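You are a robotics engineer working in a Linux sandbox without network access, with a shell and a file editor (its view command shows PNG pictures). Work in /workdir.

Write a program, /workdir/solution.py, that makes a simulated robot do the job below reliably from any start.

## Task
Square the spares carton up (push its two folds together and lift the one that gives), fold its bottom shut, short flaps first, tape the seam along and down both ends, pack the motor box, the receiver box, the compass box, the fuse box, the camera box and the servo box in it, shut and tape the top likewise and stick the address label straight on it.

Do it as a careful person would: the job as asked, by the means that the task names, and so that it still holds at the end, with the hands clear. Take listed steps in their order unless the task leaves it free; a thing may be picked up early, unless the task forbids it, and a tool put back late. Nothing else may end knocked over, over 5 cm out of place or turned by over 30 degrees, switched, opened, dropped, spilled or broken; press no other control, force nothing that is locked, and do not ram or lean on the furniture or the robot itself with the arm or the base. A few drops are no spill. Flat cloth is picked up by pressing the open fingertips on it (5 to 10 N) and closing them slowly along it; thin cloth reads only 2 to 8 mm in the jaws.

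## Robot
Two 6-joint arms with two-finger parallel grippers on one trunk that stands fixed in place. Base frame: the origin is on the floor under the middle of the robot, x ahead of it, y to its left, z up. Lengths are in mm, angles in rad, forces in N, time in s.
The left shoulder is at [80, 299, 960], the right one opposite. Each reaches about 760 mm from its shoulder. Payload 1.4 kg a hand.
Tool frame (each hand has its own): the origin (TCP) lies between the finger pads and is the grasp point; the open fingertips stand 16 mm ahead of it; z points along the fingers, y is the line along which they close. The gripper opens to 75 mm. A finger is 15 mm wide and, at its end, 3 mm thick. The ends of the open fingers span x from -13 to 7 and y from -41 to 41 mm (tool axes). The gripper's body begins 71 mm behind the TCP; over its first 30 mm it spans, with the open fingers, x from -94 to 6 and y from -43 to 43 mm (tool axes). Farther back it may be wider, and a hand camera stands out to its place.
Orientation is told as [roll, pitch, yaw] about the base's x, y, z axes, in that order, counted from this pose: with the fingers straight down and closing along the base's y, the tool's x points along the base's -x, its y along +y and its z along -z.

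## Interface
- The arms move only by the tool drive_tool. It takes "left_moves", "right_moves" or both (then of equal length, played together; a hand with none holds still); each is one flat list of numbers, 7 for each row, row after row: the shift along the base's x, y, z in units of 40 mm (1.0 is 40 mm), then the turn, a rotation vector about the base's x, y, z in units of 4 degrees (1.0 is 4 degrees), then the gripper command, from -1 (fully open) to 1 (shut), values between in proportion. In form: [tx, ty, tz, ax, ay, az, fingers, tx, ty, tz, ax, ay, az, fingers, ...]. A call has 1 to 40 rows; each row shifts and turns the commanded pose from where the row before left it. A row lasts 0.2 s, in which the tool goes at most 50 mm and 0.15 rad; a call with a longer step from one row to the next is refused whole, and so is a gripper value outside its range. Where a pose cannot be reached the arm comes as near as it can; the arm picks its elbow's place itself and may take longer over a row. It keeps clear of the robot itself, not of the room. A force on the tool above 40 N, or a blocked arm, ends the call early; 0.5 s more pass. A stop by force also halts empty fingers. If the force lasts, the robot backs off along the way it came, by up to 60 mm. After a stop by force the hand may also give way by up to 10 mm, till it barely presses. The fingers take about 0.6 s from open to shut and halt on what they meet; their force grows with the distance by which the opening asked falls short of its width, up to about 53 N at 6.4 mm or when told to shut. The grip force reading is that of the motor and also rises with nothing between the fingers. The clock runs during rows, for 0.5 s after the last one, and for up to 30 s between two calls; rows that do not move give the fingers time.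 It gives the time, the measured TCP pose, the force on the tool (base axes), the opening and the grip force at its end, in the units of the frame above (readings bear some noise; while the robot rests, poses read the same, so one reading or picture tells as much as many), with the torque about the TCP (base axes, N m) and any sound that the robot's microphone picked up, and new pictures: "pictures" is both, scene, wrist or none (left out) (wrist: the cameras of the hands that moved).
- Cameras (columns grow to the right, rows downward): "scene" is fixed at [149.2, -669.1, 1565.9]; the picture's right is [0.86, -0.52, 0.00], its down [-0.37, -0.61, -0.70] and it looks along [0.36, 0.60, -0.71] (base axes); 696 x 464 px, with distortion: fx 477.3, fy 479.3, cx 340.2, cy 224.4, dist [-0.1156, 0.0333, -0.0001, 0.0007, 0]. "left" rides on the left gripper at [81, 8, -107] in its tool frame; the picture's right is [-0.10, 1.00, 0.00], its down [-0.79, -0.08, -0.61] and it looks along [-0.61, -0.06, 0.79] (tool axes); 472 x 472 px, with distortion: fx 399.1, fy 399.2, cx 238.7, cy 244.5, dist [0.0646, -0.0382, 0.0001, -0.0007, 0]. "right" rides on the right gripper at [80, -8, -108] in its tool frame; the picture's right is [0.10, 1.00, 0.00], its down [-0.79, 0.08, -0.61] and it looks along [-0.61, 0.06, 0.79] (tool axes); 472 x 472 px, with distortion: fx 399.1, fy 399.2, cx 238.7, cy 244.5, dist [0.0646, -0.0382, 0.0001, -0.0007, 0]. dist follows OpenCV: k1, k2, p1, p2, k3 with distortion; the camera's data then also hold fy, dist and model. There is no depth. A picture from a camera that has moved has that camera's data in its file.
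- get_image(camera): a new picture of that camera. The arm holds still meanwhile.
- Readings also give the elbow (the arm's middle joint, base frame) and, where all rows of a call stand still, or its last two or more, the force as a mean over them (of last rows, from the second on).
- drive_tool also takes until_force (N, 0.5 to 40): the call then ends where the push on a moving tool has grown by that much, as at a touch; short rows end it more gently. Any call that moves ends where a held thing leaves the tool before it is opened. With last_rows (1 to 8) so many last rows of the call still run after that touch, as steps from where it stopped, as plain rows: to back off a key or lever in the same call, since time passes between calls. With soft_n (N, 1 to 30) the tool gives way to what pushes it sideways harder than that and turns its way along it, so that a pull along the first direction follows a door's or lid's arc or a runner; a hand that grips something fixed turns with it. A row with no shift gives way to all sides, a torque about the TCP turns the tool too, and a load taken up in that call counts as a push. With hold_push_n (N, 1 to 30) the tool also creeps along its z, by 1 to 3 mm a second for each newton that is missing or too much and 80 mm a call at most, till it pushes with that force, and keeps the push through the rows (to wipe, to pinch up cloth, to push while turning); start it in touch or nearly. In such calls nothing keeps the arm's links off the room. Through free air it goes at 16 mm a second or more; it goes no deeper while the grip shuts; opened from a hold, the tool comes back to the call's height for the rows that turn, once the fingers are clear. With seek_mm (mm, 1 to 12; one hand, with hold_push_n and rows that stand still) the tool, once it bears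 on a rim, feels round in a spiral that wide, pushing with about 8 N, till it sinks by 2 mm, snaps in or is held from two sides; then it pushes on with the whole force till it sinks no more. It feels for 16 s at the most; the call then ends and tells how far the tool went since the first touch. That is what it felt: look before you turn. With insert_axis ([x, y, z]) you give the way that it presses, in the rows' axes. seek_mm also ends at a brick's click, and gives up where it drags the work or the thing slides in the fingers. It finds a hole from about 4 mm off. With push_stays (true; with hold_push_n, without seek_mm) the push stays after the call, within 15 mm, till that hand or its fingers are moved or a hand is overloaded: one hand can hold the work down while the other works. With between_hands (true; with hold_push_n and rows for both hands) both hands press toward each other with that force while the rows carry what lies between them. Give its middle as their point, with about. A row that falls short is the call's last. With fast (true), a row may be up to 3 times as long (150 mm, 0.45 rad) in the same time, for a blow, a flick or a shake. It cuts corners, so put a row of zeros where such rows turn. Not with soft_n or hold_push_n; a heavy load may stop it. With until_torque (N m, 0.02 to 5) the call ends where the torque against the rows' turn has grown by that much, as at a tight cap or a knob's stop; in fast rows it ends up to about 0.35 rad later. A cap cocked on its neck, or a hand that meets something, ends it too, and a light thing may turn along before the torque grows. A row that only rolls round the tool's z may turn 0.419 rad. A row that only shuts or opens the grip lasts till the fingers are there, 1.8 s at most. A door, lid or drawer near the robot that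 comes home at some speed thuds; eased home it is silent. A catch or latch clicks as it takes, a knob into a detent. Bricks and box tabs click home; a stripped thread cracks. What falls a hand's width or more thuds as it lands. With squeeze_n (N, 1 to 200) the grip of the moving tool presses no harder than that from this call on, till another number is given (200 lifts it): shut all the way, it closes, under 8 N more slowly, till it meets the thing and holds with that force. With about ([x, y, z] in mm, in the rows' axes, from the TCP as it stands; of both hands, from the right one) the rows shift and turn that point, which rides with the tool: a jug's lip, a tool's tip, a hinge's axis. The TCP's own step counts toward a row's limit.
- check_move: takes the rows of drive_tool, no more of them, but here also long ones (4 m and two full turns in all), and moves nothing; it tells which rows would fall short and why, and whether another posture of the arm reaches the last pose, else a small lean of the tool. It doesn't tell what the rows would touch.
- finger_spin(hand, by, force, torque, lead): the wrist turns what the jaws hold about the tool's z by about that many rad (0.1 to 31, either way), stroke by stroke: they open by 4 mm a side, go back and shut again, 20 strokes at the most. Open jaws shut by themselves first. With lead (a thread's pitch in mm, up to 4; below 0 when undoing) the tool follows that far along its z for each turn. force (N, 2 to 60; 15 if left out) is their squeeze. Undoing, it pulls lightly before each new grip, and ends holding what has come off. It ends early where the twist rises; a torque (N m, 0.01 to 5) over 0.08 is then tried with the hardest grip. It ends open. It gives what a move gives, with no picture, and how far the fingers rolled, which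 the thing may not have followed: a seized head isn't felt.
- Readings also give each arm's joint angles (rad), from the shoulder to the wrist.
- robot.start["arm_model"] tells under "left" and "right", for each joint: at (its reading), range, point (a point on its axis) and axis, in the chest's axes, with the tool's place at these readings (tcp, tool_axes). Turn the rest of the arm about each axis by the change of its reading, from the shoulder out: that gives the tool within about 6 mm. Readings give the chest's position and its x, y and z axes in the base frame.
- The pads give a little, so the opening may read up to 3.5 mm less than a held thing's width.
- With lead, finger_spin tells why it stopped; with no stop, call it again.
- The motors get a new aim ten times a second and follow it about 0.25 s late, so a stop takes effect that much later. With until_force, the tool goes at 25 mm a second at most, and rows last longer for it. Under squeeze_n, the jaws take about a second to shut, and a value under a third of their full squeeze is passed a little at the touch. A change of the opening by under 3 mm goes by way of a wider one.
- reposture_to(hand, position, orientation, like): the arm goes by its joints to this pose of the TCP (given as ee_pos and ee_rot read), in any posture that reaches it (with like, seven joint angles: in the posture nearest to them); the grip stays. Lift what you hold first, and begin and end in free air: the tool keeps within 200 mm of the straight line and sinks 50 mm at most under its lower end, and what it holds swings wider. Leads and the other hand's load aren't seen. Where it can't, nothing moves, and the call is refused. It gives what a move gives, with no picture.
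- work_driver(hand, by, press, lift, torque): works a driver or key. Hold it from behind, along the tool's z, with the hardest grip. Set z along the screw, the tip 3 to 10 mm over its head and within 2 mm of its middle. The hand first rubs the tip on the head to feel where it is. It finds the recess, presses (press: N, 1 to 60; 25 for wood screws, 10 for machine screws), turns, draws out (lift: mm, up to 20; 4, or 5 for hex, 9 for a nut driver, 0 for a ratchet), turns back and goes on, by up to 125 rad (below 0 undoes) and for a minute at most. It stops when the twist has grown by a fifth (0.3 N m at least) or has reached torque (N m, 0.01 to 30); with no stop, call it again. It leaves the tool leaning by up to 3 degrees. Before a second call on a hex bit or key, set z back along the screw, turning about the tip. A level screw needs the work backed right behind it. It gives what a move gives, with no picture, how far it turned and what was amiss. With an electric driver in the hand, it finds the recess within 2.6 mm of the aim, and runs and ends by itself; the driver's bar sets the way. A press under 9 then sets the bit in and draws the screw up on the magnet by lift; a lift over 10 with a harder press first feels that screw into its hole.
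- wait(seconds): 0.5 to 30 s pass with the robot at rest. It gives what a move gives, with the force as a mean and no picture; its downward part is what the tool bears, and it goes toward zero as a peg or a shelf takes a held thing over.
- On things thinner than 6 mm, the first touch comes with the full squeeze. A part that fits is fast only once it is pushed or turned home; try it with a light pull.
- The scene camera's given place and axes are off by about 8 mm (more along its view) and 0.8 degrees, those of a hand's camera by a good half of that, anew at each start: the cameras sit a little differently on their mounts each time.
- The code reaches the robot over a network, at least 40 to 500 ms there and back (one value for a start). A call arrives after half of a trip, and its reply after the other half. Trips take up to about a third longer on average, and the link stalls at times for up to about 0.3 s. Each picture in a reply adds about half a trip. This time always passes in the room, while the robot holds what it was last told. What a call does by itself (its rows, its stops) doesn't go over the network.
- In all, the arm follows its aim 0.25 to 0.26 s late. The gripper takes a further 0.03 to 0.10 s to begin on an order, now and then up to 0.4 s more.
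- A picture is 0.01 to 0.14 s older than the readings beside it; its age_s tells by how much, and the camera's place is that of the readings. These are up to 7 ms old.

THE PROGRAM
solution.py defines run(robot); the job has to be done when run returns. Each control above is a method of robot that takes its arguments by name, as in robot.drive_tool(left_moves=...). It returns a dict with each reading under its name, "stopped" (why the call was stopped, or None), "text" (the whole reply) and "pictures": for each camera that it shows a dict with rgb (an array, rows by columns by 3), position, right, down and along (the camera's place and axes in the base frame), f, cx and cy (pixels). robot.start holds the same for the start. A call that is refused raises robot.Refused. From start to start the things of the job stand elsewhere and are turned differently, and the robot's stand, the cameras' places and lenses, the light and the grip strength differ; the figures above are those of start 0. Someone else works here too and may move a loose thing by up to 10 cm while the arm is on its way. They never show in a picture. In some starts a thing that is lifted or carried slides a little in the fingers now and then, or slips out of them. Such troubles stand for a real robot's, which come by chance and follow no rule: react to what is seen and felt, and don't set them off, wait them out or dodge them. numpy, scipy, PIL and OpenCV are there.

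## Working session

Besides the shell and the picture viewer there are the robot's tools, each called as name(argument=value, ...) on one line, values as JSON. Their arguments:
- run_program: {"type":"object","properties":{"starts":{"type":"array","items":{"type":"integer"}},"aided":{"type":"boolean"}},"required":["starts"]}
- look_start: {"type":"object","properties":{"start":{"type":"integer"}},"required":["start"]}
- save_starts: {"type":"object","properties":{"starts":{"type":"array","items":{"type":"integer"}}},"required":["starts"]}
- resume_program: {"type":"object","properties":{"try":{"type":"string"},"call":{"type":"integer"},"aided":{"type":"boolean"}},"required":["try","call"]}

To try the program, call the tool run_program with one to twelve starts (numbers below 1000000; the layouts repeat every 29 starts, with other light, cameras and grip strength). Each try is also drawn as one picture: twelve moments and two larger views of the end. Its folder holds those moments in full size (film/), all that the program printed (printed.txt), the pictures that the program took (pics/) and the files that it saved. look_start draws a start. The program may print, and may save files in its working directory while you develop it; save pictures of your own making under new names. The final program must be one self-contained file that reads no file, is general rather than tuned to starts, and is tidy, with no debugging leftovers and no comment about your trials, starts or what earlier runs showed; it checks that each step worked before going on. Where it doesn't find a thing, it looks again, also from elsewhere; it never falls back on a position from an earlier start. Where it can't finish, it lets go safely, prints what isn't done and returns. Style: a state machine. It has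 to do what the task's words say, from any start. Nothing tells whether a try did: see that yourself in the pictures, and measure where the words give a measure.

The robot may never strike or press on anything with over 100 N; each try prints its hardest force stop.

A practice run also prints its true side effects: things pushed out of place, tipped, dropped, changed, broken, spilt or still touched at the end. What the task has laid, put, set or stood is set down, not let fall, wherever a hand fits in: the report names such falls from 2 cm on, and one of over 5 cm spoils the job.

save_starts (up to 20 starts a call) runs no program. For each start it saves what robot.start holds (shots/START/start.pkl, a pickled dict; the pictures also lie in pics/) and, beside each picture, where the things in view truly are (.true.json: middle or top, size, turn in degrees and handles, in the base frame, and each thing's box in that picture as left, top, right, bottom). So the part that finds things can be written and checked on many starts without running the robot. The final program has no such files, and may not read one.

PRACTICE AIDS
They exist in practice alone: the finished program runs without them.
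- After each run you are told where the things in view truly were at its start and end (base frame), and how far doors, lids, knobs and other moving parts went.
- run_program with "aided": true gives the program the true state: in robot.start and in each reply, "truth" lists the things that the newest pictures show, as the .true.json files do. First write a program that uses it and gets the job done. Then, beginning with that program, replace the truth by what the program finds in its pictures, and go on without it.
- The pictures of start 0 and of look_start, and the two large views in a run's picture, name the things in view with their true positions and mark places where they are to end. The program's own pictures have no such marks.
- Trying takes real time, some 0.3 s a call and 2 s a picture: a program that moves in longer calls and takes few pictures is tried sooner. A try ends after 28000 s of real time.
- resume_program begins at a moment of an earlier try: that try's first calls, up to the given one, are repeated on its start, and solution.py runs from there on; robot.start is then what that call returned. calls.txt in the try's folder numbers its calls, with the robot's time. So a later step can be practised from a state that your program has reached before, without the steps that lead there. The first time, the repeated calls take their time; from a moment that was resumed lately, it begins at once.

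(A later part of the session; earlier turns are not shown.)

```bash
cd /workdir && cat src/c_sight.py
```

```text
from b_things import *  # build: skip


# ---------------------------------------------------------------- seeing

MOUNTS = {'left': (vec(79.8, 8.1, -107.9), turn([-0.4971, -0.5479, 1.6013])),
          'right': (vec(79.8, -8.1, -107.9), turn([-0.5337, -0.4848, 1.4151]))}
SAG = np.r_[np.zeros(8), -1.6, 0, rad(-0.78)]
CHAIN_DOUBT = np.r_[rad([0.6, 0.4, 0.4, 2.7, 2, 2.5]), 8, 3, 1, rad([0.25, 0.35])]
MOUNT_DOUBT = vec(3, 3, 5.5, 0.006, 0.006, 0.006)
DOUBTS = {'scene': vec(10, 10, 15, 0.016, 0.016, 0.016), **dict.fromkeys(SIDE, np.r_[MOUNT_DOUBT, CHAIN_DOUBT])}
PLAY = {'scene': vec(1, 1, 2, 0.001, 0.001, 0.001), **dict.fromkeys(SIDE, vec(1, 1, 1, 0.004, 0.004, 0.004))}
HUES = {'red': (2, 15, 0.55), 'orange': (22, 13, 0.65), 'tape': (30, 14, 0.6), 'card': (34, 20, 0.33), 'yellow': (49, 15, 0.65),
        'green': (138, 25, 0.42), 'blue': (215, 22, 0.52), 'purple': (268, 25, 0.42)}
SEEN_TIP = vec(3.5, 2.8, 16.8)


def true_chain(side, errors):
    return Chain(side, SAG + errors[..., 6:])


def sample(image, pixels):
    return map_coordinates(image, [pixels[..., 1], pixels[..., 0]], order=1, mode='nearest')


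class View:
    """One picture, freed of distortion and colour cast, with the camera's pose as the robot reads it."""

    def __init__(self, camera, picture, arms):
        self.camera = camera
        self.focal, self.centre = vec(picture['f'], picture.get('fy', picture['f'])), vec(picture['cx'], picture['cy'])
        lens = np.array([[self.focal[0], 0, self.centre[0]], [0, self.focal[1], self.centre[1]], [0, 0, 1]])
        self.size = picture['rgb'].shape[1::-1]
        maps = cv2.initUndistortRectifyMap(lens, vec(*picture.get('dist', [0] * 5)), None, lens, self.size, cv2.CV_32FC1)
        rgb = cv2.remap(np.float32(picture['rgb']), *maps, cv2.INTER_LINEAR, borderMode=cv2.BORDER_REPLICATE)
        rgb = cv2.GaussianBlur(rgb, (0, 0), 0.7) + 1
        grey = rgb[(rgb.min(-1) > 0.82 * rgb.max(-1)) & (abs(rgb.max(-1) - 160) < 85)]
        grey = grey if len(grey) > 3000 else np.full((1, 3), 150.0)
        self.rgb = np.float32(rgb / np.median(grey / grey.mean(1, keepdims=True), 0) / np.median(grey))
        self.hue, self.saturation, self.value = cv2.split(cv2.cvtColor(self.rgb, cv2.COLOR_RGB2HSV))
        self.given = vec(*picture['position']), turn(turn_of(np.column_stack([picture[k] for k in ('right', 'down', 'along')])))
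        self.arms = {side: (arm.joints, arm.width) for side, arm in arms.items()}
        if camera in SIDE:
            axes = self.given[1] @ MOUNTS[camera][1].T
            self.joints = Chain(camera).posture(self.given[0] - axes @ MOUNTS[camera][0], axes)[0]
        self.place, self.axes = self.given
        self.open = np.ones(self.value.shape, np.float32)
        self.tints = {}

    def eye(self, errors):
        """The camera's true pose, given the errors of its mount and, for a hand's camera, of the joints."""
        place, axes = self.given
        if self.camera in SIDE:
            place, axes = true_chain(self.camera, errors).tool(self.joints)
            place, axes = place + axes @ MOUNTS[self.camera][0], axes @ MOUNTS[self.camera][1]
        return place + axes @ errors[:3], axes @ turn(errors[3:6])

    def settle(self, errors):
        """Takes the camera's true pose and marks where the robot's own arms are in the way."""
        self.place, self.axes = self.eye(errors[self.camera])
        self.open[:] = 0
        self.open[7:-7, 7:-7] = 1
        for side, (joints, width) in self.arms.items():
            if side == self.camera:
                place, axes = true_chain(side, errors[side]).tool(self.joints)
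                finger = np.array([(x, width / 2 + y, z) for z, xs, ys in [(18, (-12, 6), (-2, 5)), (-42, (-50, 8), (-2, 27)),
                                                                           (-71, (-94, 8), (-3, 28))] for x in xs for y in ys])
                for solid in (finger, finger * vec(1, -1, 1), block((-42, 0, -80), (104, 130, 26)).corners()):
                    cv2.fillConvexPoly(self.open, cv2.convexHull(np.int32(self.pixels(place + solid @ axes.T))), 0)
                continue
            middles, radii = true_chain(side, errors[side]).balls(joints, width)
            for pixel, depth, radius in zip(self.pixels(middles[0]), self.depths(middles[0]), radii):
                if depth > radius:
                    cv2.circle(self.open, np.int32(pixel), int((radius + 14) * self.focal[0] / depth), 0, -1)

    def depths(self, points):
        return (points - self.place) @ self.axes[:, 2]

    def pixels(self, points):
        local = (points - self.place) @ self.axes
        return local[..., :2] / np.maximum(local[..., 2:], 10) * self.focal + self.centre

    def tint(self, name):
        """How much each pixel has a colour, from 0 to 1."""
        if name not in self.tints:
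            if name in HUES:
                hue, width, full = HUES[name]
                share = np.clip(1.25 * self.saturation / full - 0.25, 0, 1) * np.clip((width - abs(wrap(self.hue - hue))) / 6, 0, 1)
            elif name in SHEET_PROBES:
                share = np.clip(0.5 + (0.82 - self.rgb[..., 2] / self.rgb[..., 0]) * (4 if name == 'ink' else -4), 0, 1)
            else:
                share = (0.85 - self.value) / 0.4 if name == 'dark' else (self.value - 0.6) / 0.9
                share = np.clip(share, 0, 1) * np.clip(((0.45 if name == 'dark' else 0.3) - self.saturation) / 0.2, 0, 1)
            self.tints[name] = np.float32(share)
        return self.tints[name]

    def evidence(self, name):
        """1 where a colour shows, a little under 0 where it does not and 0 where nothing can be seen."""
        return cv2.GaussianBlur(np.clip(2.4 * self.tint(name) - 0.8, -0.2, 1) * self.open, (0, 0), 1.5)

    def outline(self, blocks):
        """Points that should show on the outlines of the blocks: two corners and a share for each, its normal and its block."""
        corners = [b.corners() for b in blocks]
        firsts, stacked = np.cumsum([0] + [len(c) for c in corners]), np.concatenate(corners)
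        pixels, ahead = self.pixels(stacked), self.depths(stacked) > 10
        covered, rows = {}, [np.zeros((0, 4))]
        for index, b in enumerate(blocks):
            own = slice(firsts[index], firsts[index + 1])
            if b.tint and ahead[own].any():
                hull = firsts[index] + cv2.convexHull(np.float32(pixels[own]), returnPoints=False)[:, 0]
                cover = covered.setdefault(b.tint, np.zeros_like(self.open))
                cv2.fillConvexPoly(cover, np.int32(pixels[hull] * 8), 1, shift=3)
                following = np.roll(hull, -1)
                lengths = norm(pixels[following] - pixels[hull], axis=1) * (ahead[hull] & ahead[following])
                marks = np.r_[0, np.cumsum(np.minimum(lengths, 400))]
                edge, share = np.divmod(np.interp(np.arange(2, marks[-1], 7), marks, range(len(marks))), 1)
                edge = edge.astype(int)
                keep = (np.minimum(share, 1 - share) * lengths[edge] > 2) | bool(b.radii)
                rows.append(np.c_[hull[edge], following[edge], share, np.full(len(edge), index)][keep])
        rows = np.concatenate(rows)
        a, b, owner = rows[:, [0, 1, 3]].astype(int).T
        points = stacked[a] + rows[:, 2:3] * (stacked[b] - stacked[a])
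        normals = (pixels[b] - pixels[a])[:, ::-1] * (1, -1)
        normals /= norm(normals, axis=1, keepdims=True) + 1e-9
        spots = self.pixels(points)
        shows = (sample(self.open, spots + 3 * normals) > 0.9) & (sample(self.open, spots - 3 * normals) > 0.9)
        for index, other in enumerate(blocks):
            own, others = shows & (owner == index), shows & (owner != index)
            shows[others] = ~other.hides(self.place, points[others])
            for step in (2.5, 6) if own.any() else ():
                shows[own] &= sample(covered[other.tint], spots[own] + step * normals[own]) < 0.3
        return a[shows], b[shows], rows[shows, 2:3], points[shows], normals[shows], owner[shows]

    def edges(self, tint, spots, normals, reach):
        """How far along its normal from each spot the colour ends (nan where it does not)."""
        steps = np.arange(-reach - 3, reach + 4)
        line = spots[:, None] + steps[:, None] * normals[:, None]
        share = sample(self.tint(tint), line)
        drop = (share[:, :-6] + share[:, 1:-5] + share[:, 2:-4] - share[:, 4:-2] - share[:, 5:-1] - share[:, 6:]) / 3
        drop *= sample(self.open, line[:, 6:])
        best = (drop * (1 - 0.4 * abs(steps[3:-3]) / reach)).argmax(1)
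        fine = steps[best + 3, None] + np.arange(-2, 2.1, 0.5)
        colours = np.stack([sample(self.rgb[..., k], spots[:, None] + fine[..., None] * normals[:, None]) for k in range(3)], -1)
        slope = (np.diff(colours, axis=1) ** 2).sum(-1) + 1e-9
        return np.where(drop[np.arange(len(best)), best] > 0.3, (slope * (fine[:, 1:] - 0.25)).sum(1) / slope.sum(1), np.nan)


@dataclass
class Finding:
    """A thing as the pictures show it, the number of outline points that should show and the share of them that does."""
    thing: Thing
    count: int
    support: float
    doubt: np.ndarray


class Sight:
    """Fits the things' shapes to pictures, and with them the errors of the cameras' mounts and of the joints."""

    def __init__(self):
        self.errors = {camera: np.zeros(len(doubt)) for camera, doubt in DOUBTS.items()}
        self.tips = {}
        self.random = np.random.default_rng(0)

    def find_tips(self, side, views):
        """The open fingertips are the highest points of what stays dark in all pictures of a hand."""
        light = np.uint8(230 * np.mean([np.minimum(view.value + view.saturation, 1.1) for view in views], 0))
        tips = []
        for left in (85, 295):
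            _, dark = cv2.threshold(light[155:275, left:left + 100], 0, 1, cv2.THRESH_BINARY_INV | cv2.THRESH_OTSU)
            _, labels, sizes, _ = cv2.connectedComponentsWithStats(cv2.morphologyEx(dark, cv2.MORPH_OPEN, None))
            rows, columns = np.nonzero(labels == 1 + sizes[1:, cv2.CC_STAT_AREA].argmax())
            tips.append((left + columns[rows < rows.min() + 4].mean(), 155 + rows.min()))
        self.tips[side] = (tips - views[0].centre) / views[0].focal
        self.errors[side][:3] = least_squares(lambda shift: self.tip_misses(side, np.r_[shift, 0, 0, 0]), np.zeros(3)).x

    def tip_misses(self, side, errors):
        place, axes = MOUNTS[side]
        local = (((SEEN_TIP + 37.5 * Y) * [(1, -1, 1), (1, 1, 1)] - place) @ axes - errors[:3]) @ turn(errors[3:6])
        return 400 * (local[:, :2] / local[:, 2:] - self.tips[side]).ravel()

    def probes(self, thing):
        """Points within the coloured parts of a thing, by colour."""
        if thing.name == 'sheet':
            return {tint: thing.place + points @ thing.axes.T for tint, points in SHEET_PROBES.items()}
        points = {}
        for b in thing.blocks:
            if b.tint:
                corners = b.corners()[::7 if b.radii else 1]
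                points.setdefault(b.tint, []).extend([*(b.middle + share * (corners - b.middle) for share in (0.92, 0.55))])
        return {tint: self.random.permutation(np.concatenate(found))[:90] for tint, found in points.items()}

    def best_of(self, score, tried, jitter, rounds=7):
        """Improves on the best of the tried guesses by ever smaller random changes."""
        for k in range(rounds):
            best = tried[np.argsort(-score(tried))[:60 // (k + 1)]]
            tried = np.r_[best, best[self.random.integers(len(best), size=500)] + self.random.normal(size=(500, len(jitter))) * jitter * 0.65 ** k]
        return tried[score(tried).argmax()]

    def seek(self, thing, views, span, degrees, shun=()):
        """The thing, slid by up to span (x, y) and turned by up to so many degrees to where its colours show best."""
        probes = {tint: points - thing.middle for tint, points in self.probes(thing).items()}
        maps = [(view, tint, view.evidence(tint)) for view in views for tint in probes]
        limits = vec(*span, degrees)

        def score(guesses):
            places = thing.middle + guesses * (1, 1, 0)
            points = {tint: places[:, None] + p @ about(2, rad(guesses[:, 2])).swapaxes(1, 2) for tint, p in probes.items()}
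            total = sum(cv2.remap(seen, np.float32(view.pixels(points[tint])), None, cv2.INTER_LINEAR).mean(1) for view, tint, seen in maps)
            return total - 99 * sum(b.distance(places) < 25 for b in shun) - 99 * (abs(guesses) > 1.3 * limits).any(1)

        count = int(np.clip(np.prod(span) / 20, 600, 6000))
        best = self.best_of(score, self.random.uniform(-1, 1, (count, 3)) * limits, np.minimum(limits / 3, (20, 20, 25)))
        return thing.slid(thing.middle + best, best[2])

    def showing(self, thing, view):
        """How well a thing's colours show at its place in a picture, up to 1."""
        return np.mean([sample(view.evidence(tint), view.pixels(points)).mean() for tint, points in self.probes(thing).items()])

    def align(self, side, views, things):
        """A first guess at an arm's joint errors: those with which known things fall on their colours in its pictures."""
        maps = [(view, view.evidence(tint), points) for thing in things for tint, points in self.probes(thing).items() for view in views]
        mount = MOUNTS[side][0] + MOUNTS[side][1] @ self.errors[side][:3]

        def score(guesses):
            total = -0.03 * ((guesses / CHAIN_DOUBT) ** 2).sum(1)
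            poses = {view: Chain(side, SAG + guesses).tool(view.joints) for view in views}
            for view, seen, points in maps:
                places, axes = poses[view]
                local = (points - (places + axes @ mount)[:, None]) @ (axes @ MOUNTS[side][1])
                pixels = local[..., :2] / np.maximum(local[..., 2:], 10) * view.focal + view.centre
                total += cv2.remap(seen, np.float32(pixels), None, cv2.INTER_LINEAR).sum(1) / 30
            return total

        self.errors[side][6:] = self.best_of(score, self.random.normal(size=(2000, 11)) * CHAIN_DOUBT, CHAIN_DOUBT / 2)

    def fit(self, views, wanted, others=(), reaches=(12, 8, 5, 3, 3), calibrate=False):
        """Fits outlines to edges. `wanted` pairs each thing with the doubt in each of its ways to vary."""
        sizes = [len(doubt) for _, doubt in wanted] + [6] * len(views) + [len(d) for d in DOUBTS.values()]
        slots = dict(zip([*range(len(wanted)), *views, *DOUBTS], np.split(np.arange(sum(sizes)), np.cumsum(sizes))))
        state = np.zeros(sum(sizes))
        for camera, doubt in DOUBTS.items():
            state[slots[camera]] = self.errors[camera] / doubt

        def varied(k, step=0.0):
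            return wanted[k][0].varied((state[slots[k]] + step) * wanted[k][1])

        def corners(thing):
            return np.concatenate([b.corners() for b in thing.blocks])

        for reach in reaches:
            things = [varied(k) for k in range(len(wanted))]
            blocks = [b for thing in things for b in thing.blocks]
            owners = np.repeat(range(len(things)), [len(thing.blocks) for thing in things])
            slopes = [np.array([(corners(varied(k, step)) - base) / 0.01 if doubt else 0 * base
                                for step, doubt in zip(0.01 * np.eye(sizes[k]), wanted[k][1])])
                      for k, base in enumerate(map(corners, things))]
            firsts = np.cumsum([0] + [slope.shape[1] for slope in slopes])
            rows, misses, whose = [], [], []
            for view in views:
                errors = self.errors[view.camera].copy()
                errors[:6] += state[slots[view]] * PLAY[view.camera]
                view.settle({**self.errors, view.camera: errors})
                outline = view.outline(blocks + [replace(b, tint='') for thing in others for b in thing.blocks])
                a, b, share, points, normals, owner = outline
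                spots, miss = view.pixels(points), np.zeros(len(points))
                for index in set(owner):
                    miss[owner == index] = view.edges(blocks[index].tint, spots[owner == index], normals[owner == index], reach)
                pull = np.c_[normals * view.focal, -(normals * (spots - view.centre)).sum(1)] @ view.axes.T / view.depths(points)[:, None]
                row = np.zeros((len(points), len(state)))
                for k, slope in enumerate(slopes):
                    own = owners[owner] == k
                    moved = slope[:, a[own] - firsts[k]] * (1 - share[own]) + slope[:, b[own] - firsts[k]] * share[own]
                    row[np.ix_(own, slots[k])] = (moved * pull[own]).sum(-1).T
                slope = np.zeros((len(points), len(errors)))
                for k, step in enumerate(1e-4 * np.eye(len(errors) if calibrate else 6, len(errors))):
                    place, axes = view.eye(errors + step)
                    slope[:, k] = -(pull * (place - view.place + np.cross(turn_of(axes @ view.axes.T), points - view.place))).sum(1) / 1e-4
                row[:, slots[view]] = slope[:, :6] * PLAY[view.camera]
                row[:, slots[view.camera]] = slope * DOUBTS[view.camera] * calibrate
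                rows.append(row), misses.append(miss), whose.append(owners[owner])
            for side in SIDE if calibrate else ():
                miss, row = self.tip_misses(side, self.errors[side]), np.zeros((4, len(state)))
                row[:, slots[side]] = np.array([self.tip_misses(side, self.errors[side] + step) - miss for step in np.diag(DOUBTS[side])]).T
                rows.append(row), misses.append(-miss), whose.append(np.full(4, -1))
            rows, misses, whose = map(np.concatenate, (rows, misses, whose))
            row, miss, edge, step = rows[~np.isnan(misses)], misses[~np.isnan(misses)], whose[~np.isnan(misses)] >= 0, 0 * state
            for scale in np.geomspace(reach, max(reach / 5, 0.8), 5):
                weights = np.where(edge, 1 / (1 + ((miss - row @ step) / scale) ** 2) / max(scale, 2) ** 2, 1)
                normal = row.T @ (row * weights[:, None]) + np.eye(len(state))
                step = np.linalg.solve(normal, row.T @ (weights * miss) - state)
            state += step
            for camera in DOUBTS if calibrate else ():
                self.errors[camera] = state[slots[camera]] * DOUBTS[camera]
        good, doubts = abs(misses - rows @ step) < 2, np.sqrt(np.diag(np.linalg.inv(normal)))
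        return [Finding(varied(k), (whose == k).sum(), good[whose == k].sum() / max((whose == k).sum(), 1), doubts[slots[k]] * doubt)
                for k, (_, doubt) in enumerate(wanted)]


def slit_contrast(carton, views):
    """How dark the slits between the flaps are where they should show on the flat carton."""
    points = np.array([[carton.at(-30 + across, end * along, 6) for across in range(-4, 5)] for end in (1, -1) for along in range(62, 122, 6)])
    contrasts = [0.0]
    for view in views:
        value = sample(view.value, view.pixels(points))
        contrasts.extend((1 - value.min(1) / value.max(1))[sample(view.open, view.pixels(points)).min(1) > 0.9])
    return np.median(contrasts)
```

```bash
cd /workdir && cat src/d_bench.py
```

```text
from c_sight import *  # build: skip


# ---------------------------------------------------------------- finding, taking and setting down

SURVEY = [(210, 470, 940, -20, 50, -60), (200, 440, 910, -50, 50, -30), (490, 250, 1020, -70, 60, 40), (430, 70, 940, 0, 80, 20),
          (280, 100, 880, -50, 60, -30), (340, 200, 910, 50, 50, 30), (220, 510, 970, -40, 70, -20)]
ON_TABLE = vec(30, 30, 0, 0, 0, 20)
SQUEEZE = {'left': 16, 'right': 200}
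CARRY_HEIGHT = {'left': 45, 'right': 130}
FLAT_HEIGHT, FLAT_SHEAR = TABLE + 6.1, 2.2
HAUNTS = [(Thing('sheet', vec(720, 30, TABLE), np.eye(3)), (160, 280), 15),
          (Carton('carton', vec(450, 80, FLAT_HEIGHT), turn(-Z * np.pi / 2), FLAT_SHEAR), (250, 250), 180),
          (Thing('gun', vec(600, -330, TABLE + 29), np.eye(3)), (220, 220), 50),
          (Thing('feeder', vec(500, -450, TABLE + 75), np.eye(3)), (250, 200), 50),
          *((Thing(name, vec(490, 290, TABLE), np.eye(3)), (300, 330), 180) for name in BOXES)]


def mirrored(side, x, y, z, course, dip, roll):
    """An open hand's aim, given as for the left hand."""
    return Aim.at(vec(x, y * SIDE[side], z), pointing(course * SIDE[side], dip, roll * SIDE[side]), 75)


def doubt_of(thing):
    """How far a thing on the table may be from a guess, in each of its ways to vary."""
    if thing.name != 'carton':
        return ON_TABLE
    if thing.shear < 5:
        return np.r_[ON_TABLE, [0.3] * 9]
    if thing.lying:
        return np.r_[ON_TABLE, 15, [2] * 8]
    return np.r_[30, 0.5, 30, 0, 20, 0, 8, [2] * 4, np.where(thing.flaps[4:] > 75, 3, 12)]


@dataclass
class Hold:
    """A thing in a hand: how it lay before, and how it is gripped."""
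    lay: Thing
    grip: Grip


class Bench(Mover):
    """Keeps track of where the things are, looks for them and moves them about."""

    def __init__(self, robot):
        super().__init__(robot)
        self.sight = Sight()
        self.things = {'unknown': Thing('unknown', TABLE * Z, np.eye(3))}
        self.held = {}
        self.guesses = []
        self.surveyed = [View(camera, picture, self.arms) for camera, picture in robot.start['pictures'].items()]

    def obstacles(self, *but):
        return [*TRUNK, *(b for name, thing in self.things.items() if name not in but for b in thing.blocks)]

    def rest(self, *sides):
        self.travel(**{side: mirrored(side, 290, 400, 990, -15, 62, 0) for side in sides})

    def view(self, camera):
        view = View(camera, self.robot.get_image(camera=camera)['pictures'][camera], self.arms)
        view.settle(self.sight.errors)
        return view

    def gaze(self, side, target, distance, dips=(35, 65), afresh=False):
        """A picture from the nearest pose (or, afresh, from any) in which a hand's camera has the target in free view."""
        arm, blocks = self.arms[side], self.obstacles()
        point = MOUNTS[side][0] + distance * swing(Z, -X, 23)
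        aims = [Aim.at(target, pointing(bearing(target - arm.chain.foot) + course, dip, roll) @ about(1, rad(23)), 75, point=point)
                for course, dip, roll in self.random.uniform((-90, dips[0], -90), (90, dips[1], 90), (700, 3))]
        eyes = np.array([aim.place + aim.axes @ MOUNTS[side][0] for aim in aims])
        hidden = sum(b.hides(target, eyes) for thing in self.things.values() if norm(thing.middle - target) > 60 for b in thing.blocks)
        effort = self.random.uniform(0, 5, len(aims)) if afresh else self.effort(side, aims)
        self.travel(**{side: aims[np.argmax(np.minimum(self.slack(side, aims, blocks), 25) - 20 * (hidden > 0) - effort)]})
        return self.view(side)

    def effort(self, side, aims):
        """Roughly the seconds that it takes to get to each aim."""
        arm = self.arms[side]
        q = arm.chain.posture(np.array([aim.place for aim in aims]), np.array([aim.axes for aim in aims]))[0]
        return 1.5 * norm(q - arm.joints, axis=1)

    def look_round(self, askew):
        """Takes pictures of the whole table with both hands."""
        self.travel(right=mirrored('right', *SURVEY[-1]))
        for side in SIDE:
            for pose in SURVEY:
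                self.travel(**{side: self.arms[side].eased(mirrored(side, *pose + vec(0, 0, 0, askew, 0, 0)))})
                self.surveyed.append(self.view(side))
        self.surveyed.append(self.view('scene'))

    def search(self, views, reaches):
        """Looks for every thing all over its part of the table; gives those that show well."""
        found = {}
        for thing, span, degrees in HAUNTS:
            shun = [b for other in found.values() for b in other.blocks]
            for askew in (0, 25, -25):
                guess = self.sight.seek(thing, views, span, degrees, shun)
                if thing.name == 'sheet':
                    support = max(self.sight.showing(guess, view) for view in views)
                else:
                    finding, = self.sight.fit(views, [(guess.slid(guess.middle, askew), doubt_of(guess))], found.values(), reaches)
                    guess, support = finding.thing, finding.support
                if support > 0.5:
                    found[thing.name] = guess
                    break
        return found

    def take_stock(self):
        """Finds the things in the survey's pictures, and from them the errors of the arms and the cameras."""
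        views, sight = self.surveyed, Sight()
        self.sight = sight
        by_camera = {camera: [view for view in views if view.camera == camera] for camera in DOUBTS}
        for side in SIDE:
            sight.find_tips(side, by_camera[side])
        for view in views:
            view.settle(sight.errors)
        known = [thing for thing in self.search(by_camera['scene'], (5, 3, 3)).values() if thing.name != 'sheet']
        if not known:
            raise Trouble('nothing shows in the scene camera')
        for side in SIDE:
            sight.align(side, by_camera[side], known)
        sight.fit(views, [(thing, doubt_of(thing)) for thing in known], reaches=(16, 12, 8, 5), calibrate=True)
        found = self.search(views, (16, 12, 8, 5, 3))
        missing = [thing.name for thing, *_ in HAUNTS if thing.name not in found]
        if missing:
            raise Trouble('not found: ' + ', '.join(missing))
        carton = found['carton']
        found['carton'] = max([carton, carton.slid(carton.place, 180)], key=lambda guess: slit_contrast(guess, views))
        findings = sight.fit(views, [(thing, doubt_of(thing)) for thing in found.values()], reaches=(8, 5, 3, 3), calibrate=True)
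        self.things = {finding.thing.name: finding.thing for finding in findings}
        for side, arm in self.arms.items():
            arm.chain = true_chain(side, sight.errors[side])
            arm.aim = arm.aim_of(arm.wanted, arm.aim.opening)

    def locate(self, views, guesses, spans=(0, 40, 130)):
        """The best fit to the views at or near one of the guesses at a thing, or None; it is kept as the thing's place."""
        others = [thing for name, thing in self.things.items() if name != guesses[0].name]
        for span in spans:
            starts = [self.sight.seek(guess, views, (span, span), span / 2) if span else guess for guess in guesses]
            best = max((self.sight.fit(views, [(start, doubt_of(start))], others, (24, 16, 12, 8, 5, 3, 3))[0] for start in starts),
                       key=lambda finding: finding.support)
            if best.support > (0.72 if best.count > 100 else 0.62) and best.count > 12 and best.doubt[:3].max() < 4:
                self.things[best.thing.name] = best.thing
                return best.thing

    def find(self, side, name, views=()):
        """Looks for a thing in the given pictures, and then from other places."""
        known = self.things[name]
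        found = views and self.locate(views, [known], (0, 40))
        for attempt in range(4):
            if found:
                return found
            found = self.locate([self.gaze(side, known.middle, 280, afresh=attempt > 0), self.view('scene')], [known], (0, 130, 250))
        raise Trouble(f'the {name} is not to be seen')

    def expect(self, carton, *others):
        """Notes how the carton should come out of a step, and how else it might."""
        self.things['carton'], self.guesses = carton, [carton, *others]

    def find_carton(self):
        """Measures the carton with all three cameras, unless nothing has happened to it since it was last measured."""
        for attempt in range(3):
            if self.guesses:
                views = [self.gaze(side, self.guesses[0].place, 340, afresh=attempt > 0) for side in SIDE]
                if self.locate([*views, self.view('scene')], self.guesses):
                    self.guesses = []
        if self.guesses:
            raise Trouble('the carton does not look as it should')
        return self.things['carton']

    def above(self, side, aim, height):
        return self.arms[side].eased(aim.backed(20).shifted(height * Z))

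    def best_grip(self, side, thing, grips):
        """Of grips with their drawbacks, the best one: the room that it has, the thing named to suit it, and the grip."""
        options = [(like, grip, drawback) for like in thing.likes() for grip, drawback in grips]
        aims = [grip.on(like, 75) for like, grip, _ in options]
        slack = self.slack(side, aims, self.obstacles(thing.name))
        best = np.argmax(2 * np.minimum(slack, 7) + np.minimum(slack, 18) / 2 - self.effort(side, aims) - [option[2] for option in options])
        return slack[best], *options[best][:2]

    def pick(self, side, name, grips):
        """Goes over a thing, makes sure that it still lies there, grips it and lifts it."""
        arm = self.arms[side]
        for _ in range(4):
            slack, thing, grip = self.best_grip(side, self.things[name], grips)
            if slack < 1:
                raise Trouble(f'no room to grip the {name}')
            self.travel(**{side: self.above(side, grip.on(thing, 75), 45)})
            self.things[name] = thing
            seen = self.find(side, name, [self.view(side)])
            aim = grip.on(seen, 75)
            over = self.above(side, aim, 45)
            if norm(over.place - arm.aim.place) < 15 and norm(turn_of(over.axes @ arm.aim.axes.T)) < 0.25:
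                break
        else:
            raise Trouble(f'the {name} does not stay in its place')
        self.move(speed=90, rest=1, **{side: [self.above(side, aim, 25), aim]})
        self.fingers(side, 0, 3, SQUEEZE[side])
        if abs(arm.width - grip.width) > 6:
            self.fingers(side, min(arm.width + 14, 75))
            self.move(**{side: over.opened(arm.aim.opening)})
            raise Trouble(f'the {name} is not squarely in the jaws')
        self.held[side], arm.load = Hold(self.things.pop(name), grip.squared()), grip.squared().load(name)
        self.move(speed=70, **{side: [arm.eased(arm.aim.shifted(20 * Z), 4), self.above(side, arm.aim, CARRY_HEIGHT[side])]})
        self.regard_hold(side)

    def check_hold(self, side):
        hold = self.held[side]
        if abs(self.arms[side].width - hold.grip.width) > 8:
            raise Trouble(f'the {hold.lay.name} has slipped out of the jaws')

    def regard_hold(self, side, *cameras):
        """Measures how the held thing sits in the jaws; it may have slid in them or pivoted between the pads."""
        arm, hold = self.arms[side], self.held[side]
        self.check_hold(side)
        views, across = [self.view(camera) for camera in (side, 'scene', *cameras)], abs(hold.grip.axes[:, 1])
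        for pivot in (0, 15, -15, 30, -30, 50, -50):
            guess = replace(hold.grip, axes=hold.grip.axes @ about(1, rad(pivot))).thing(hold.lay.name, arm.now())
            finding, = self.sight.fit(views, [(guess, np.r_[8 - 7 * across, 0.5 + 6 * across])], self.things.values(), (28, 18, 12, 8, 5, 3))
            if finding.support > 0.6:
                hold.grip = Grip.of(finding.thing, arm.now(), hold.grip.width)
                break
        return hold.grip

    def put(self, side, goal):
        """Sets the held thing down in the given pose and takes the hand off it."""
        arm = self.arms[side]
        self.travel(**{side: self.above(side, self.held[side].grip.on(goal), CARRY_HEIGHT[side])})
        aim = self.regard_hold(side).on(goal)
        self.move(speed=70, **{side: [arm.eased(aim.shifted(10 * Z)), arm.eased(aim.shifted(-2 * Z), margin=0).gently()]})
        self.release(side, goal, 75)
        self.move(**{side: self.above(side, arm.aim, 45)})

    def release(self, side, thing, opening):
        arm = self.arms[side]
        arm.load = Load()
        self.move(rest=1, **{side: arm.aim})
        self.fingers(side, opening, 3)
        del self.held[side]
        self.things[thing.name] = thing
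```

```bash
cd /workdir && sed -n 1,300p src/e_job.py
```

```text
from d_bench import *  # build: skip


# ---------------------------------------------------------------- the job

FLAT_PLACE, WORK_PLACE, LYING_PLACE, PACK_PLACE, LABEL_PLACE = np.array([(435, -15, 0), (440, -25, 0), (460, 30, 0), (440, 45, 0), (435, 40, 0)])
SEAM = 125.0
WORK_ZONES = [block((435, 0, TABLE), (470, 500, 400)), block((425, 0, TABLE), (230, 590, 400))]
BOX_LINE = 310.0
AGAIN_FROM = {'open_carton': 'square_carton', 'fetch_gun': 'fold_long_flaps', 'tape_seam': 'fold_long_flaps', 'stick_label': 'peel_label'}
# Each box's place in the carton (along the seam, away from the robot, over the floor), where it is gripped and how the hand leans.
SLOTS = {'servo': (26, 26, 0, -10, 2, 4), 'compass': (-30, 26, 0, 9, 11, 4), 'receiver': (29, -32, 0, -12, 2, -4),
         'fuse': (-29, -32, 0, 11, 11, -4), 'camera': (0, 26, 27, 0, 5, 4), 'motor': (0, -31, 24, 0, 5, -6)}


def table_of(x, xs, rows):
    return [np.interp(x, xs, column) for column in zip(*rows)]


def gun_grip(lean, at, camera):
    return Grip(vec(at, 33, -5), frame(swing(-Z, X, lean), camera), 22)


CARRYING_GRIP, TAPING_GRIP = gun_grip(22, -195, -X), gun_grip(7, -184, X)


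def box_grips(name):
    """Grips from above on a box, with their drawbacks; the more the hand leans, the farther it reaches."""
    size, grips = BOXES[name][0], []
    for quarter, lean, skew in product((0, 1), (0, 15, 30, 42, 48, 53), (0, -14, 14)):
        ahead = heading(90 * quarter + skew)
        place = -ahead * np.interp(lean, (0, 42, 53), (0, 7, size[quarter] / 2 - 2)) + max(size[2] - 4 - lean / 10, 22, lean - 25) * Z
        if size[1 - quarter] < 52 or not skew:
            drawback = lean / 15 + max(lean - 42, 0) / 3 + abs(skew) / 3 + size[1 - quarter] / 5
            grips.append((Grip(place, frame(swing(-Z, ahead, lean), -ahead), size[1 - quarter]), drawback))
    return grips


def slot(carton, name):
    """A box in its place in the carton."""
    along, away, height = SLOTS[name][:3]
    top, seam, far = carton.lid()
    return Thing(name, top + along * seam + away * far + (height - 96) * Z, np.column_stack([seam, -far, Z]))


def packing_grip(name):
    size, (offset, lean, aside) = BOXES[name][0], SLOTS[name][3:]
    return Grip(vec(offset + 3, 0, size[2]), frame(swing(-Z, -X, lean), X), size[1])


def flap_aim(carton, wall, angle, axes, press=0.0, radius=64.0, aside=0.0):
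    """The fingertips on the outer face (pressing below zero: the inner face) of a wall's upper flap."""
    middle, out, _, height = carton.wall(wall)
    hinge, face = middle + CARD / 2 * out + height * Z + aside, swing(out, Z, angle) * (-1 if press < 0 else 1)
    return Aim.touching(hinge + radius * swing(Z, -out, angle) + 2 * face, face, axes, abs(press))


class Job(Bench):
    """The state machine: each state does one step, checks it and names the next state."""

    def __init__(self, robot):
        super().__init__(robot)
        self.visits, self.failures = Counter(), Counter()
        self.end = 'bottom'
        self.packed = []
        self.spread = False
        self.gun_home = self.gun_park = self.front = self.label_skew = None

    def run(self, state='survey'):
        while state:
            try:
                state = self.enter(state)
            except (Trouble, self.robot.Refused) as trouble:
                print(f'{state}: {trouble}')
                state = self.recover(state)

    def enter(self, state):
        self.visits[state, self.end] += 1
        if self.visits[state, self.end] > 24:
            raise Trouble('no headway')
        return getattr(self, state)()

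    def recover(self, state):
        """Lets go safely after a step has failed, and names the state from which to try it again, if any."""
        self.failures[state, self.end] += 1
        if 'carton' in self.things and not self.guesses:
            self.expect(self.things['carton'])
        for step, side in product((self.back_off, self.empty_hand, self.rest), SIDE):
            with suppress(Trouble, self.robot.Refused):
                step(side)
        if self.failures[state, self.end] <= (8 if state in ('clear_boxes', 'pack') else 3):
            return AGAIN_FROM.get(state, state)
        print(f'Not done: {state.replace("_", " ")} (at the {self.end} of the carton) and all that follows it.')

    def back_off(self, side):
        """Draws a hand straight out of wherever it has got to."""
        arm = self.arms[side]
        now = replace(arm.now(), opening=arm.aim.opening)
        aims = [arm.eased(now.backed(back).shifted(rise * Z)) for back, rise in product((20, 50, 90, 130), (10, 30, 80, 130))]
        slack = [self.slack(side, [now.toward(aim, share) for share in (0.25, 0.5, 0.75, 1)], self.obstacles()) for aim in aims]
        worth = [np.minimum(room, 0).mean() + min(room[-1], 70) / 5 - norm(aim.place - now.place) / 30 for room, aim in zip(slack, aims)]
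        self.move(speed=80, **{side: [now, aims[np.argmax(worth)]]})
        self.home_in(side)

    def empty_hand(self, side):
        """Puts a held thing back where it lay; one that has slipped out is taken to lie under the hand."""
        if side in self.held:
            lay = self.held[side].lay
            try:
                self.check_hold(side)
            except Trouble:
                return self.release(side, lay.slid(self.arms[side].aim.place, 0), 75)
            self.put(side, lay)

    # ------------------------------------------------------------ making room

    def survey(self):
        self.look_round((0, 15, -15)[len(self.surveyed) // 15 % 3])
        self.take_stock()
        self.gun_home = self.things['gun']
        self.front = min(b.corners()[:, 0].min() + 25 * (name == 'carton') for name in ('carton', 'gun', *BOXES) for b in self.things[name].blocks)
        return 'park_gun'

    def parking(self):
        """A pose for the tape gun that is out of the way, and in which it can be taken with either grip."""
        gun, blocks = self.gun_home, self.obstacles('gun')
        tried = []
        for x, y, degrees in self.random.uniform((self.front + 40, -520, -130), (600, -300, 130), (2500, 3)):
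            goal = gun.slid((x, y), degrees)
            middles, radii = goal.balls()
            room = min(*((b.distance(middles) - radii).min() for b in (*WORK_ZONES, *self.things['feeder'].blocks[:1])),
                       middles[:-3, 0].min() - self.front, middles[:-3, 1].min() + 580)
            if room > 0:
                tried.append((goal, room))
        if not tried:
            raise Trouble('no room for the tape gun')
        slack = [self.slack('right', [grip.on(goal, 75).shifted(rise * Z) for goal, _ in tried], blocks + more) for rise in (0, 30)
                 for grip, more in [(CARRYING_GRIP, []), (TAPING_GRIP, standing(WORK_PLACE, SEAM, 0).blocks[:8])]]
        worth = [min(room / 2, ease, 18) + min(room, 80) / 20 - norm(turn_of(goal.axes @ gun.axes.T)) for (goal, room), ease in zip(tried, np.min(slack, 0))]
        return tried[np.argmax(worth)][0]

    def park_gun(self):
        self.gun_park = self.parking()
        self.pick('right', 'gun', [(CARRYING_GRIP, 0)])
        self.put('right', self.gun_park)
        return 'clear_boxes'

    def free_spot(self, name, grip):
        """A pose for the held box that is out of the way, and from which it can be packed."""
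        blocks = self.obstacles()
        others = np.array([thing.place for thing in self.things.values()])
        spots = self.random.uniform((self.front + 40, BOX_LINE + 5, TABLE), (590, 530, TABLE), (1200, 3))
        room = np.minimum(norm(spots[:, None] - others, axis=-1).min(1) - 78, np.min([b.distance(spots) for b in blocks], 0) - 48)
        goals = [Thing(name, spot, about(2, self.random.uniform(0, 7))) for spot in spots[room > 0]]
        if not goals:
            raise Trouble(f'no room for the {name} box')
        room = np.minimum(room[room > 0], self.slack('left', [grip.on(goal, 75) for goal in goals], blocks))
        blocks += standing(PACK_PLACE, SEAM, 90).blocks
        later = np.max([self.slack('left', [packing_grip(name).on(goal.slid(goal.place, degrees), 75) for goal in goals], blocks)
                        for degrees in (0, 180)], 0)
        edge = [norm(goal.place[:2] - (410, 380)) for goal in goals]
        return goals[np.argmax(3 * np.minimum(room, 8) + np.minimum(room, 18) / 2 + np.clip(later, 0, 15) + np.divide(edge, 50))]

    def restage(self, name):
        """Moves a box out of the way, to where it is easy to take; or first the neighbour that hems it in."""
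        box = self.things[name]
        names = sorted((other for other in BOXES if other in self.things), key=lambda other: norm(self.things[other].place - box.place))
        name = next((other for other in names if self.best_grip('left', self.things[other], box_grips(other))[0] > 2), name)
        self.pick('left', name, box_grips(name))
        self.put('left', self.free_spot(name, self.held['left'].grip))

    def clear_boxes(self):
        in_way = [name for name in BOXES if self.things[name].place[1] < BOX_LINE]
        if not in_way:
            self.expect(self.things['carton'])
            return 'centre_carton'
        self.restage(min(in_way, key=lambda name: norm(self.things[name].place - self.left.chain.foot)))
        return 'clear_boxes'

    def centre_carton(self):
        """Slides the flat carton under two fingertips till it lies straight between the arms."""
        carton = self.find_carton()
        angle = wrap(-90 - bearing(carton.axes[:, 0]))
        if norm((FLAT_PLACE - carton.place)[:2]) < 20 and abs(angle) < 7:
            return 'open_carton'
        angle = np.clip(angle, -60, 60)
        limit = min(self.things['sheet'].at(0, y, 0)[0] for y in (-210, 210)) - 20
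        poses = [carton]
        for share, turned in [(0.5, 0), (1, 0.2), (1, 0.4), (1, 0.6), (1, 0.8), (1, 1)]:
            pose = carton.slid(carton.place + share * (FLAT_PLACE - carton.place), turned * angle)
            poses.append(pose.slid(pose.place - X * max(0, *(b.corners()[:, 0].max() - limit for b in pose.blocks)), 0))
        ways = {}
        for side, arm in self.arms.items():
            local = (100 * SIDE[side] * heading(90 - angle / 2) + np.clip(390 - carton.place[0], 0, 60) * heading(-angle / 2) + 4 * Z) @ carton.axes
            spots = [pose.at(*local) for pose in poses]
            aims = [arm.eased(Aim.touching(spot, Z, pointing(bearing(spot - arm.chain.foot), 62)), margin=0.25) for spot in spots]
            pulls = [2 * (b - a) / max(norm(b - a), 8) for a, b in zip(spots[:1] + spots, spots)]
            ways[side] = [aims[0].shifted(10 * Z), aims[0].pushing(-Z).gently(), *(aim.pushing(pull - 4.5 * Z) for aim, pull in zip(aims, pulls)), aims[-1], aims[-1].shifted(40 * Z)]
        self.travel(**{side: way[0].shifted(30 * Z) for side, way in ways.items()})
        self.expect(poses[-1], poses[3], carton)
        self.move(speed=70, **ways)
        return 'centre_carton'

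    # ------------------------------------------------------------ squaring

    def beside_fold(self, along, height, tilt, force=(0, 0, 0), ahead=0.0):
        """Fingertips by the lying carton, measured from the middle of the wall that it lies on; they point rightward by `tilt`."""
        carton = self.things['carton']
        u, v, _ = carton.axes.T
        spot = vec(*carton.wall('front')[0][:2], TABLE + height) + along * u
        return Aim.at(spot, frame(swing(-Z, u, tilt) + ahead * v, -v), 0, force, vec(0, 0, 16))

    def sheared(self, shear):
        carton = self.things['carton']
        u, _, w = carton.axes.T
        return replace(carton, place=carton.wall('front')[0] + 80 * swing(u, w, shear), shear=shear)

    def open_carton(self):
        """Pushes the two folds together and lifts the left one, which breaks the creases."""
        u = self.things['carton'].axes[:, 0]

        def pinch(angle, press, gap=0.0, height=0.0, rock=0.0):
            along, rise = 110 - 220 * cos(rad(angle)), 220 * sin(rad(angle))
            line, down = unit((270 - along) * u - rise * Z), -2 * Z * (height == 0)
            return (self.beside_fold(along - 2 - gap, rise + height, max(25, 5 + 0.45 * angle) - rock, press * line + down * (angle == 0)),
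                    self.beside_fold(273 + gap, height, min(5, 50 - 0.85 * angle), down - press * (line @ u) * u))

        def follow(speed, *steps):
            self.move(speed=speed, **dict(zip(SIDE, map(list, zip(*(pinch(*step) for step in steps))))))

        self.travel(**dict(zip(SIDE, pinch(0, 0, 18, 20))))
        self.expect(*(self.sheared(shear) for shear in (15, FLAT_SHEAR, 40)))
        follow(25, (0, 0, 14, 1), (0, 0, 14), (0, 0))
        follow(70, (0, 18), (8, 18))
        for more in (0, 2, 4):
            follow(70, (10, 25), (10, 25, 0, 0, 17), (13, 24), (18, 18 + more), (24, 13 + more), (30, 10 + more), (38, 7.5))
            if norm(self.left.reached() - self.right.reached()) < 375:
                break
            follow(70, (25, 5), (12, 10))
        else:
            follow(60, (0, 8), (0, 0))
            raise Trouble('the folds do not give')
        follow(80, (48, 6), (60, 4.5), (75, 3.5), (90, 3), (90, 0), (75, 0), (60, 0), (45, 0), (30, 0), (22, 0), (22, 0, 40, 25))
        return 'square_carton'

    def square_carton(self):
        """Stands the end walls up and folds them well past square, so that they spring back to square."""
        carton = self.find_carton()
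        if carton.shear < 7:
            return 'centre_carton'
        if carton.shear > 70:
            return 'stand_carton'
        u = carton.axes[:, 0]

        def astride(angle, push=0.0, press=0.0, off=0.0):
            """One fingertip on the right wall and one on or over the top, with the fold between them."""
            fold = 110 * X + 3 * Z + 160 * swing(X, Z, angle) + (4 + off) * swing(X, Z, angle / 2)
            tilt = np.interp(angle, (75, 100, 136), (35, 27, 19))
            tip = fold - 23 * swing(X, Z, max(angle, 55)) + 25 * swing(-X, Z, tilt)
            return self.beside_fold(tip[0], tip[2], -tilt, push * swing(u, Z, angle + 90) - press * Z, 0.6).opened(50)

        stop = self.beside_fold(-116, 1, 42, -2 * Z)
        self.travel(left=stop.backed(35).shifted(-8 * u), right=astride(carton.shear, off=55))
        self.expect(*(self.sheared(shear) for shear in (85, 55, 20)))
        self.move(speed=70, left=[stop.shifted(6 * Z - 10 * u), stop.gently()], right=[astride(carton.shear, off=20), astride(carton.shear)])
        self.move(speed=70, right=[astride(angle, *table_of(angle, (75, 104), [(3, 0), (1.5, 9)])) for angle in np.linspace(carton.shear + 5, 104, 9)])
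        self.move(left=[stop.shifted(-5 * u), stop.backed(90), self.left.eased(stop.backed(200))])
        self.move(speed=50, rest=40, right=[astride(112, 0.7, 8.5), astride(120, 0, 8), *(astride(angle, 0, 8).gently() for angle in (128, 136))])
        self.move(speed=70, right=[*(astride(angle) for angle in (136, 123, 110)), astride(90, off=10), astride(85, off=60)])
        return 'square_carton'

    # ------------------------------------------------------------ turning the carton

    def carry(self, way, outcomes):
        """Clamps the end walls between the fingertips, like a wheel on its axle; the way pairs the axle's places with the carton's turns."""
        def clamp(side, axle, carton, press, gap=0.0):
            sign = SIDE[side]
            out = sign * heading(carton.seam)
            reach = 113 * out + sign * carton.brace
            course, dip = table_of(sign * (carton.seam - 90), (-35, 0, 35), [(40, 22), (28, 20), (15, 31)])
            aim = Aim.touching(axle + reach + gap * out, out, pointing(bearing(-out) + sign * course, dip, -60 * sign))
            slab = Block(axle, frame(out, Z), vec(150, 150, 115 + 1.5 * abs(90 - carton.shear)))
            return self.roomy(side, aim.pushing(-press * unit(reach)), [slab])

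        self.travel(**{side: clamp(side, *way[0], 0, 22) for side in SIDE})
        self.home_in(*SIDE)
        self.expect(*outcomes)
        self.move(speed=50, **{side: [clamp(side, *way[0], 0), clamp(side, *way[0], 7.5)] for side in SIDE})
        for step in way[1:]:
            if abs(norm(self.left.reached() - self.right.reached()) - 226) > 22:
                raise Trouble('the carton is not between the fingertips')
            self.move(speed=70, rest=1, **{side: clamp(side, *step, 7.5) for side in SIDE})
        self.move(speed=50, **{side: [clamp(side, *way[-1], 0), clamp(side, *way[-1], 0, 22)] for side in SIDE})

    def tumble(self, carton, reach, offset, goal):
        """Lifts the carton by its near side, so that it swings a quarter turn, and sets it down as the goal."""
        seam, far = heading(carton.seam), heading(goal.seam - 90)
        axle, end = carton.place - reach * heading(carton.seam - 90) + offset * Z, goal.place + (reach + 5) * Z + offset * far
        high = TABLE + 14 + max(norm(np.cross(b.corners() - axle, seam), axis=1).max() for b in carton.blocks)
        swung = goal.slid(axle, carton.seam - goal.seam)
```

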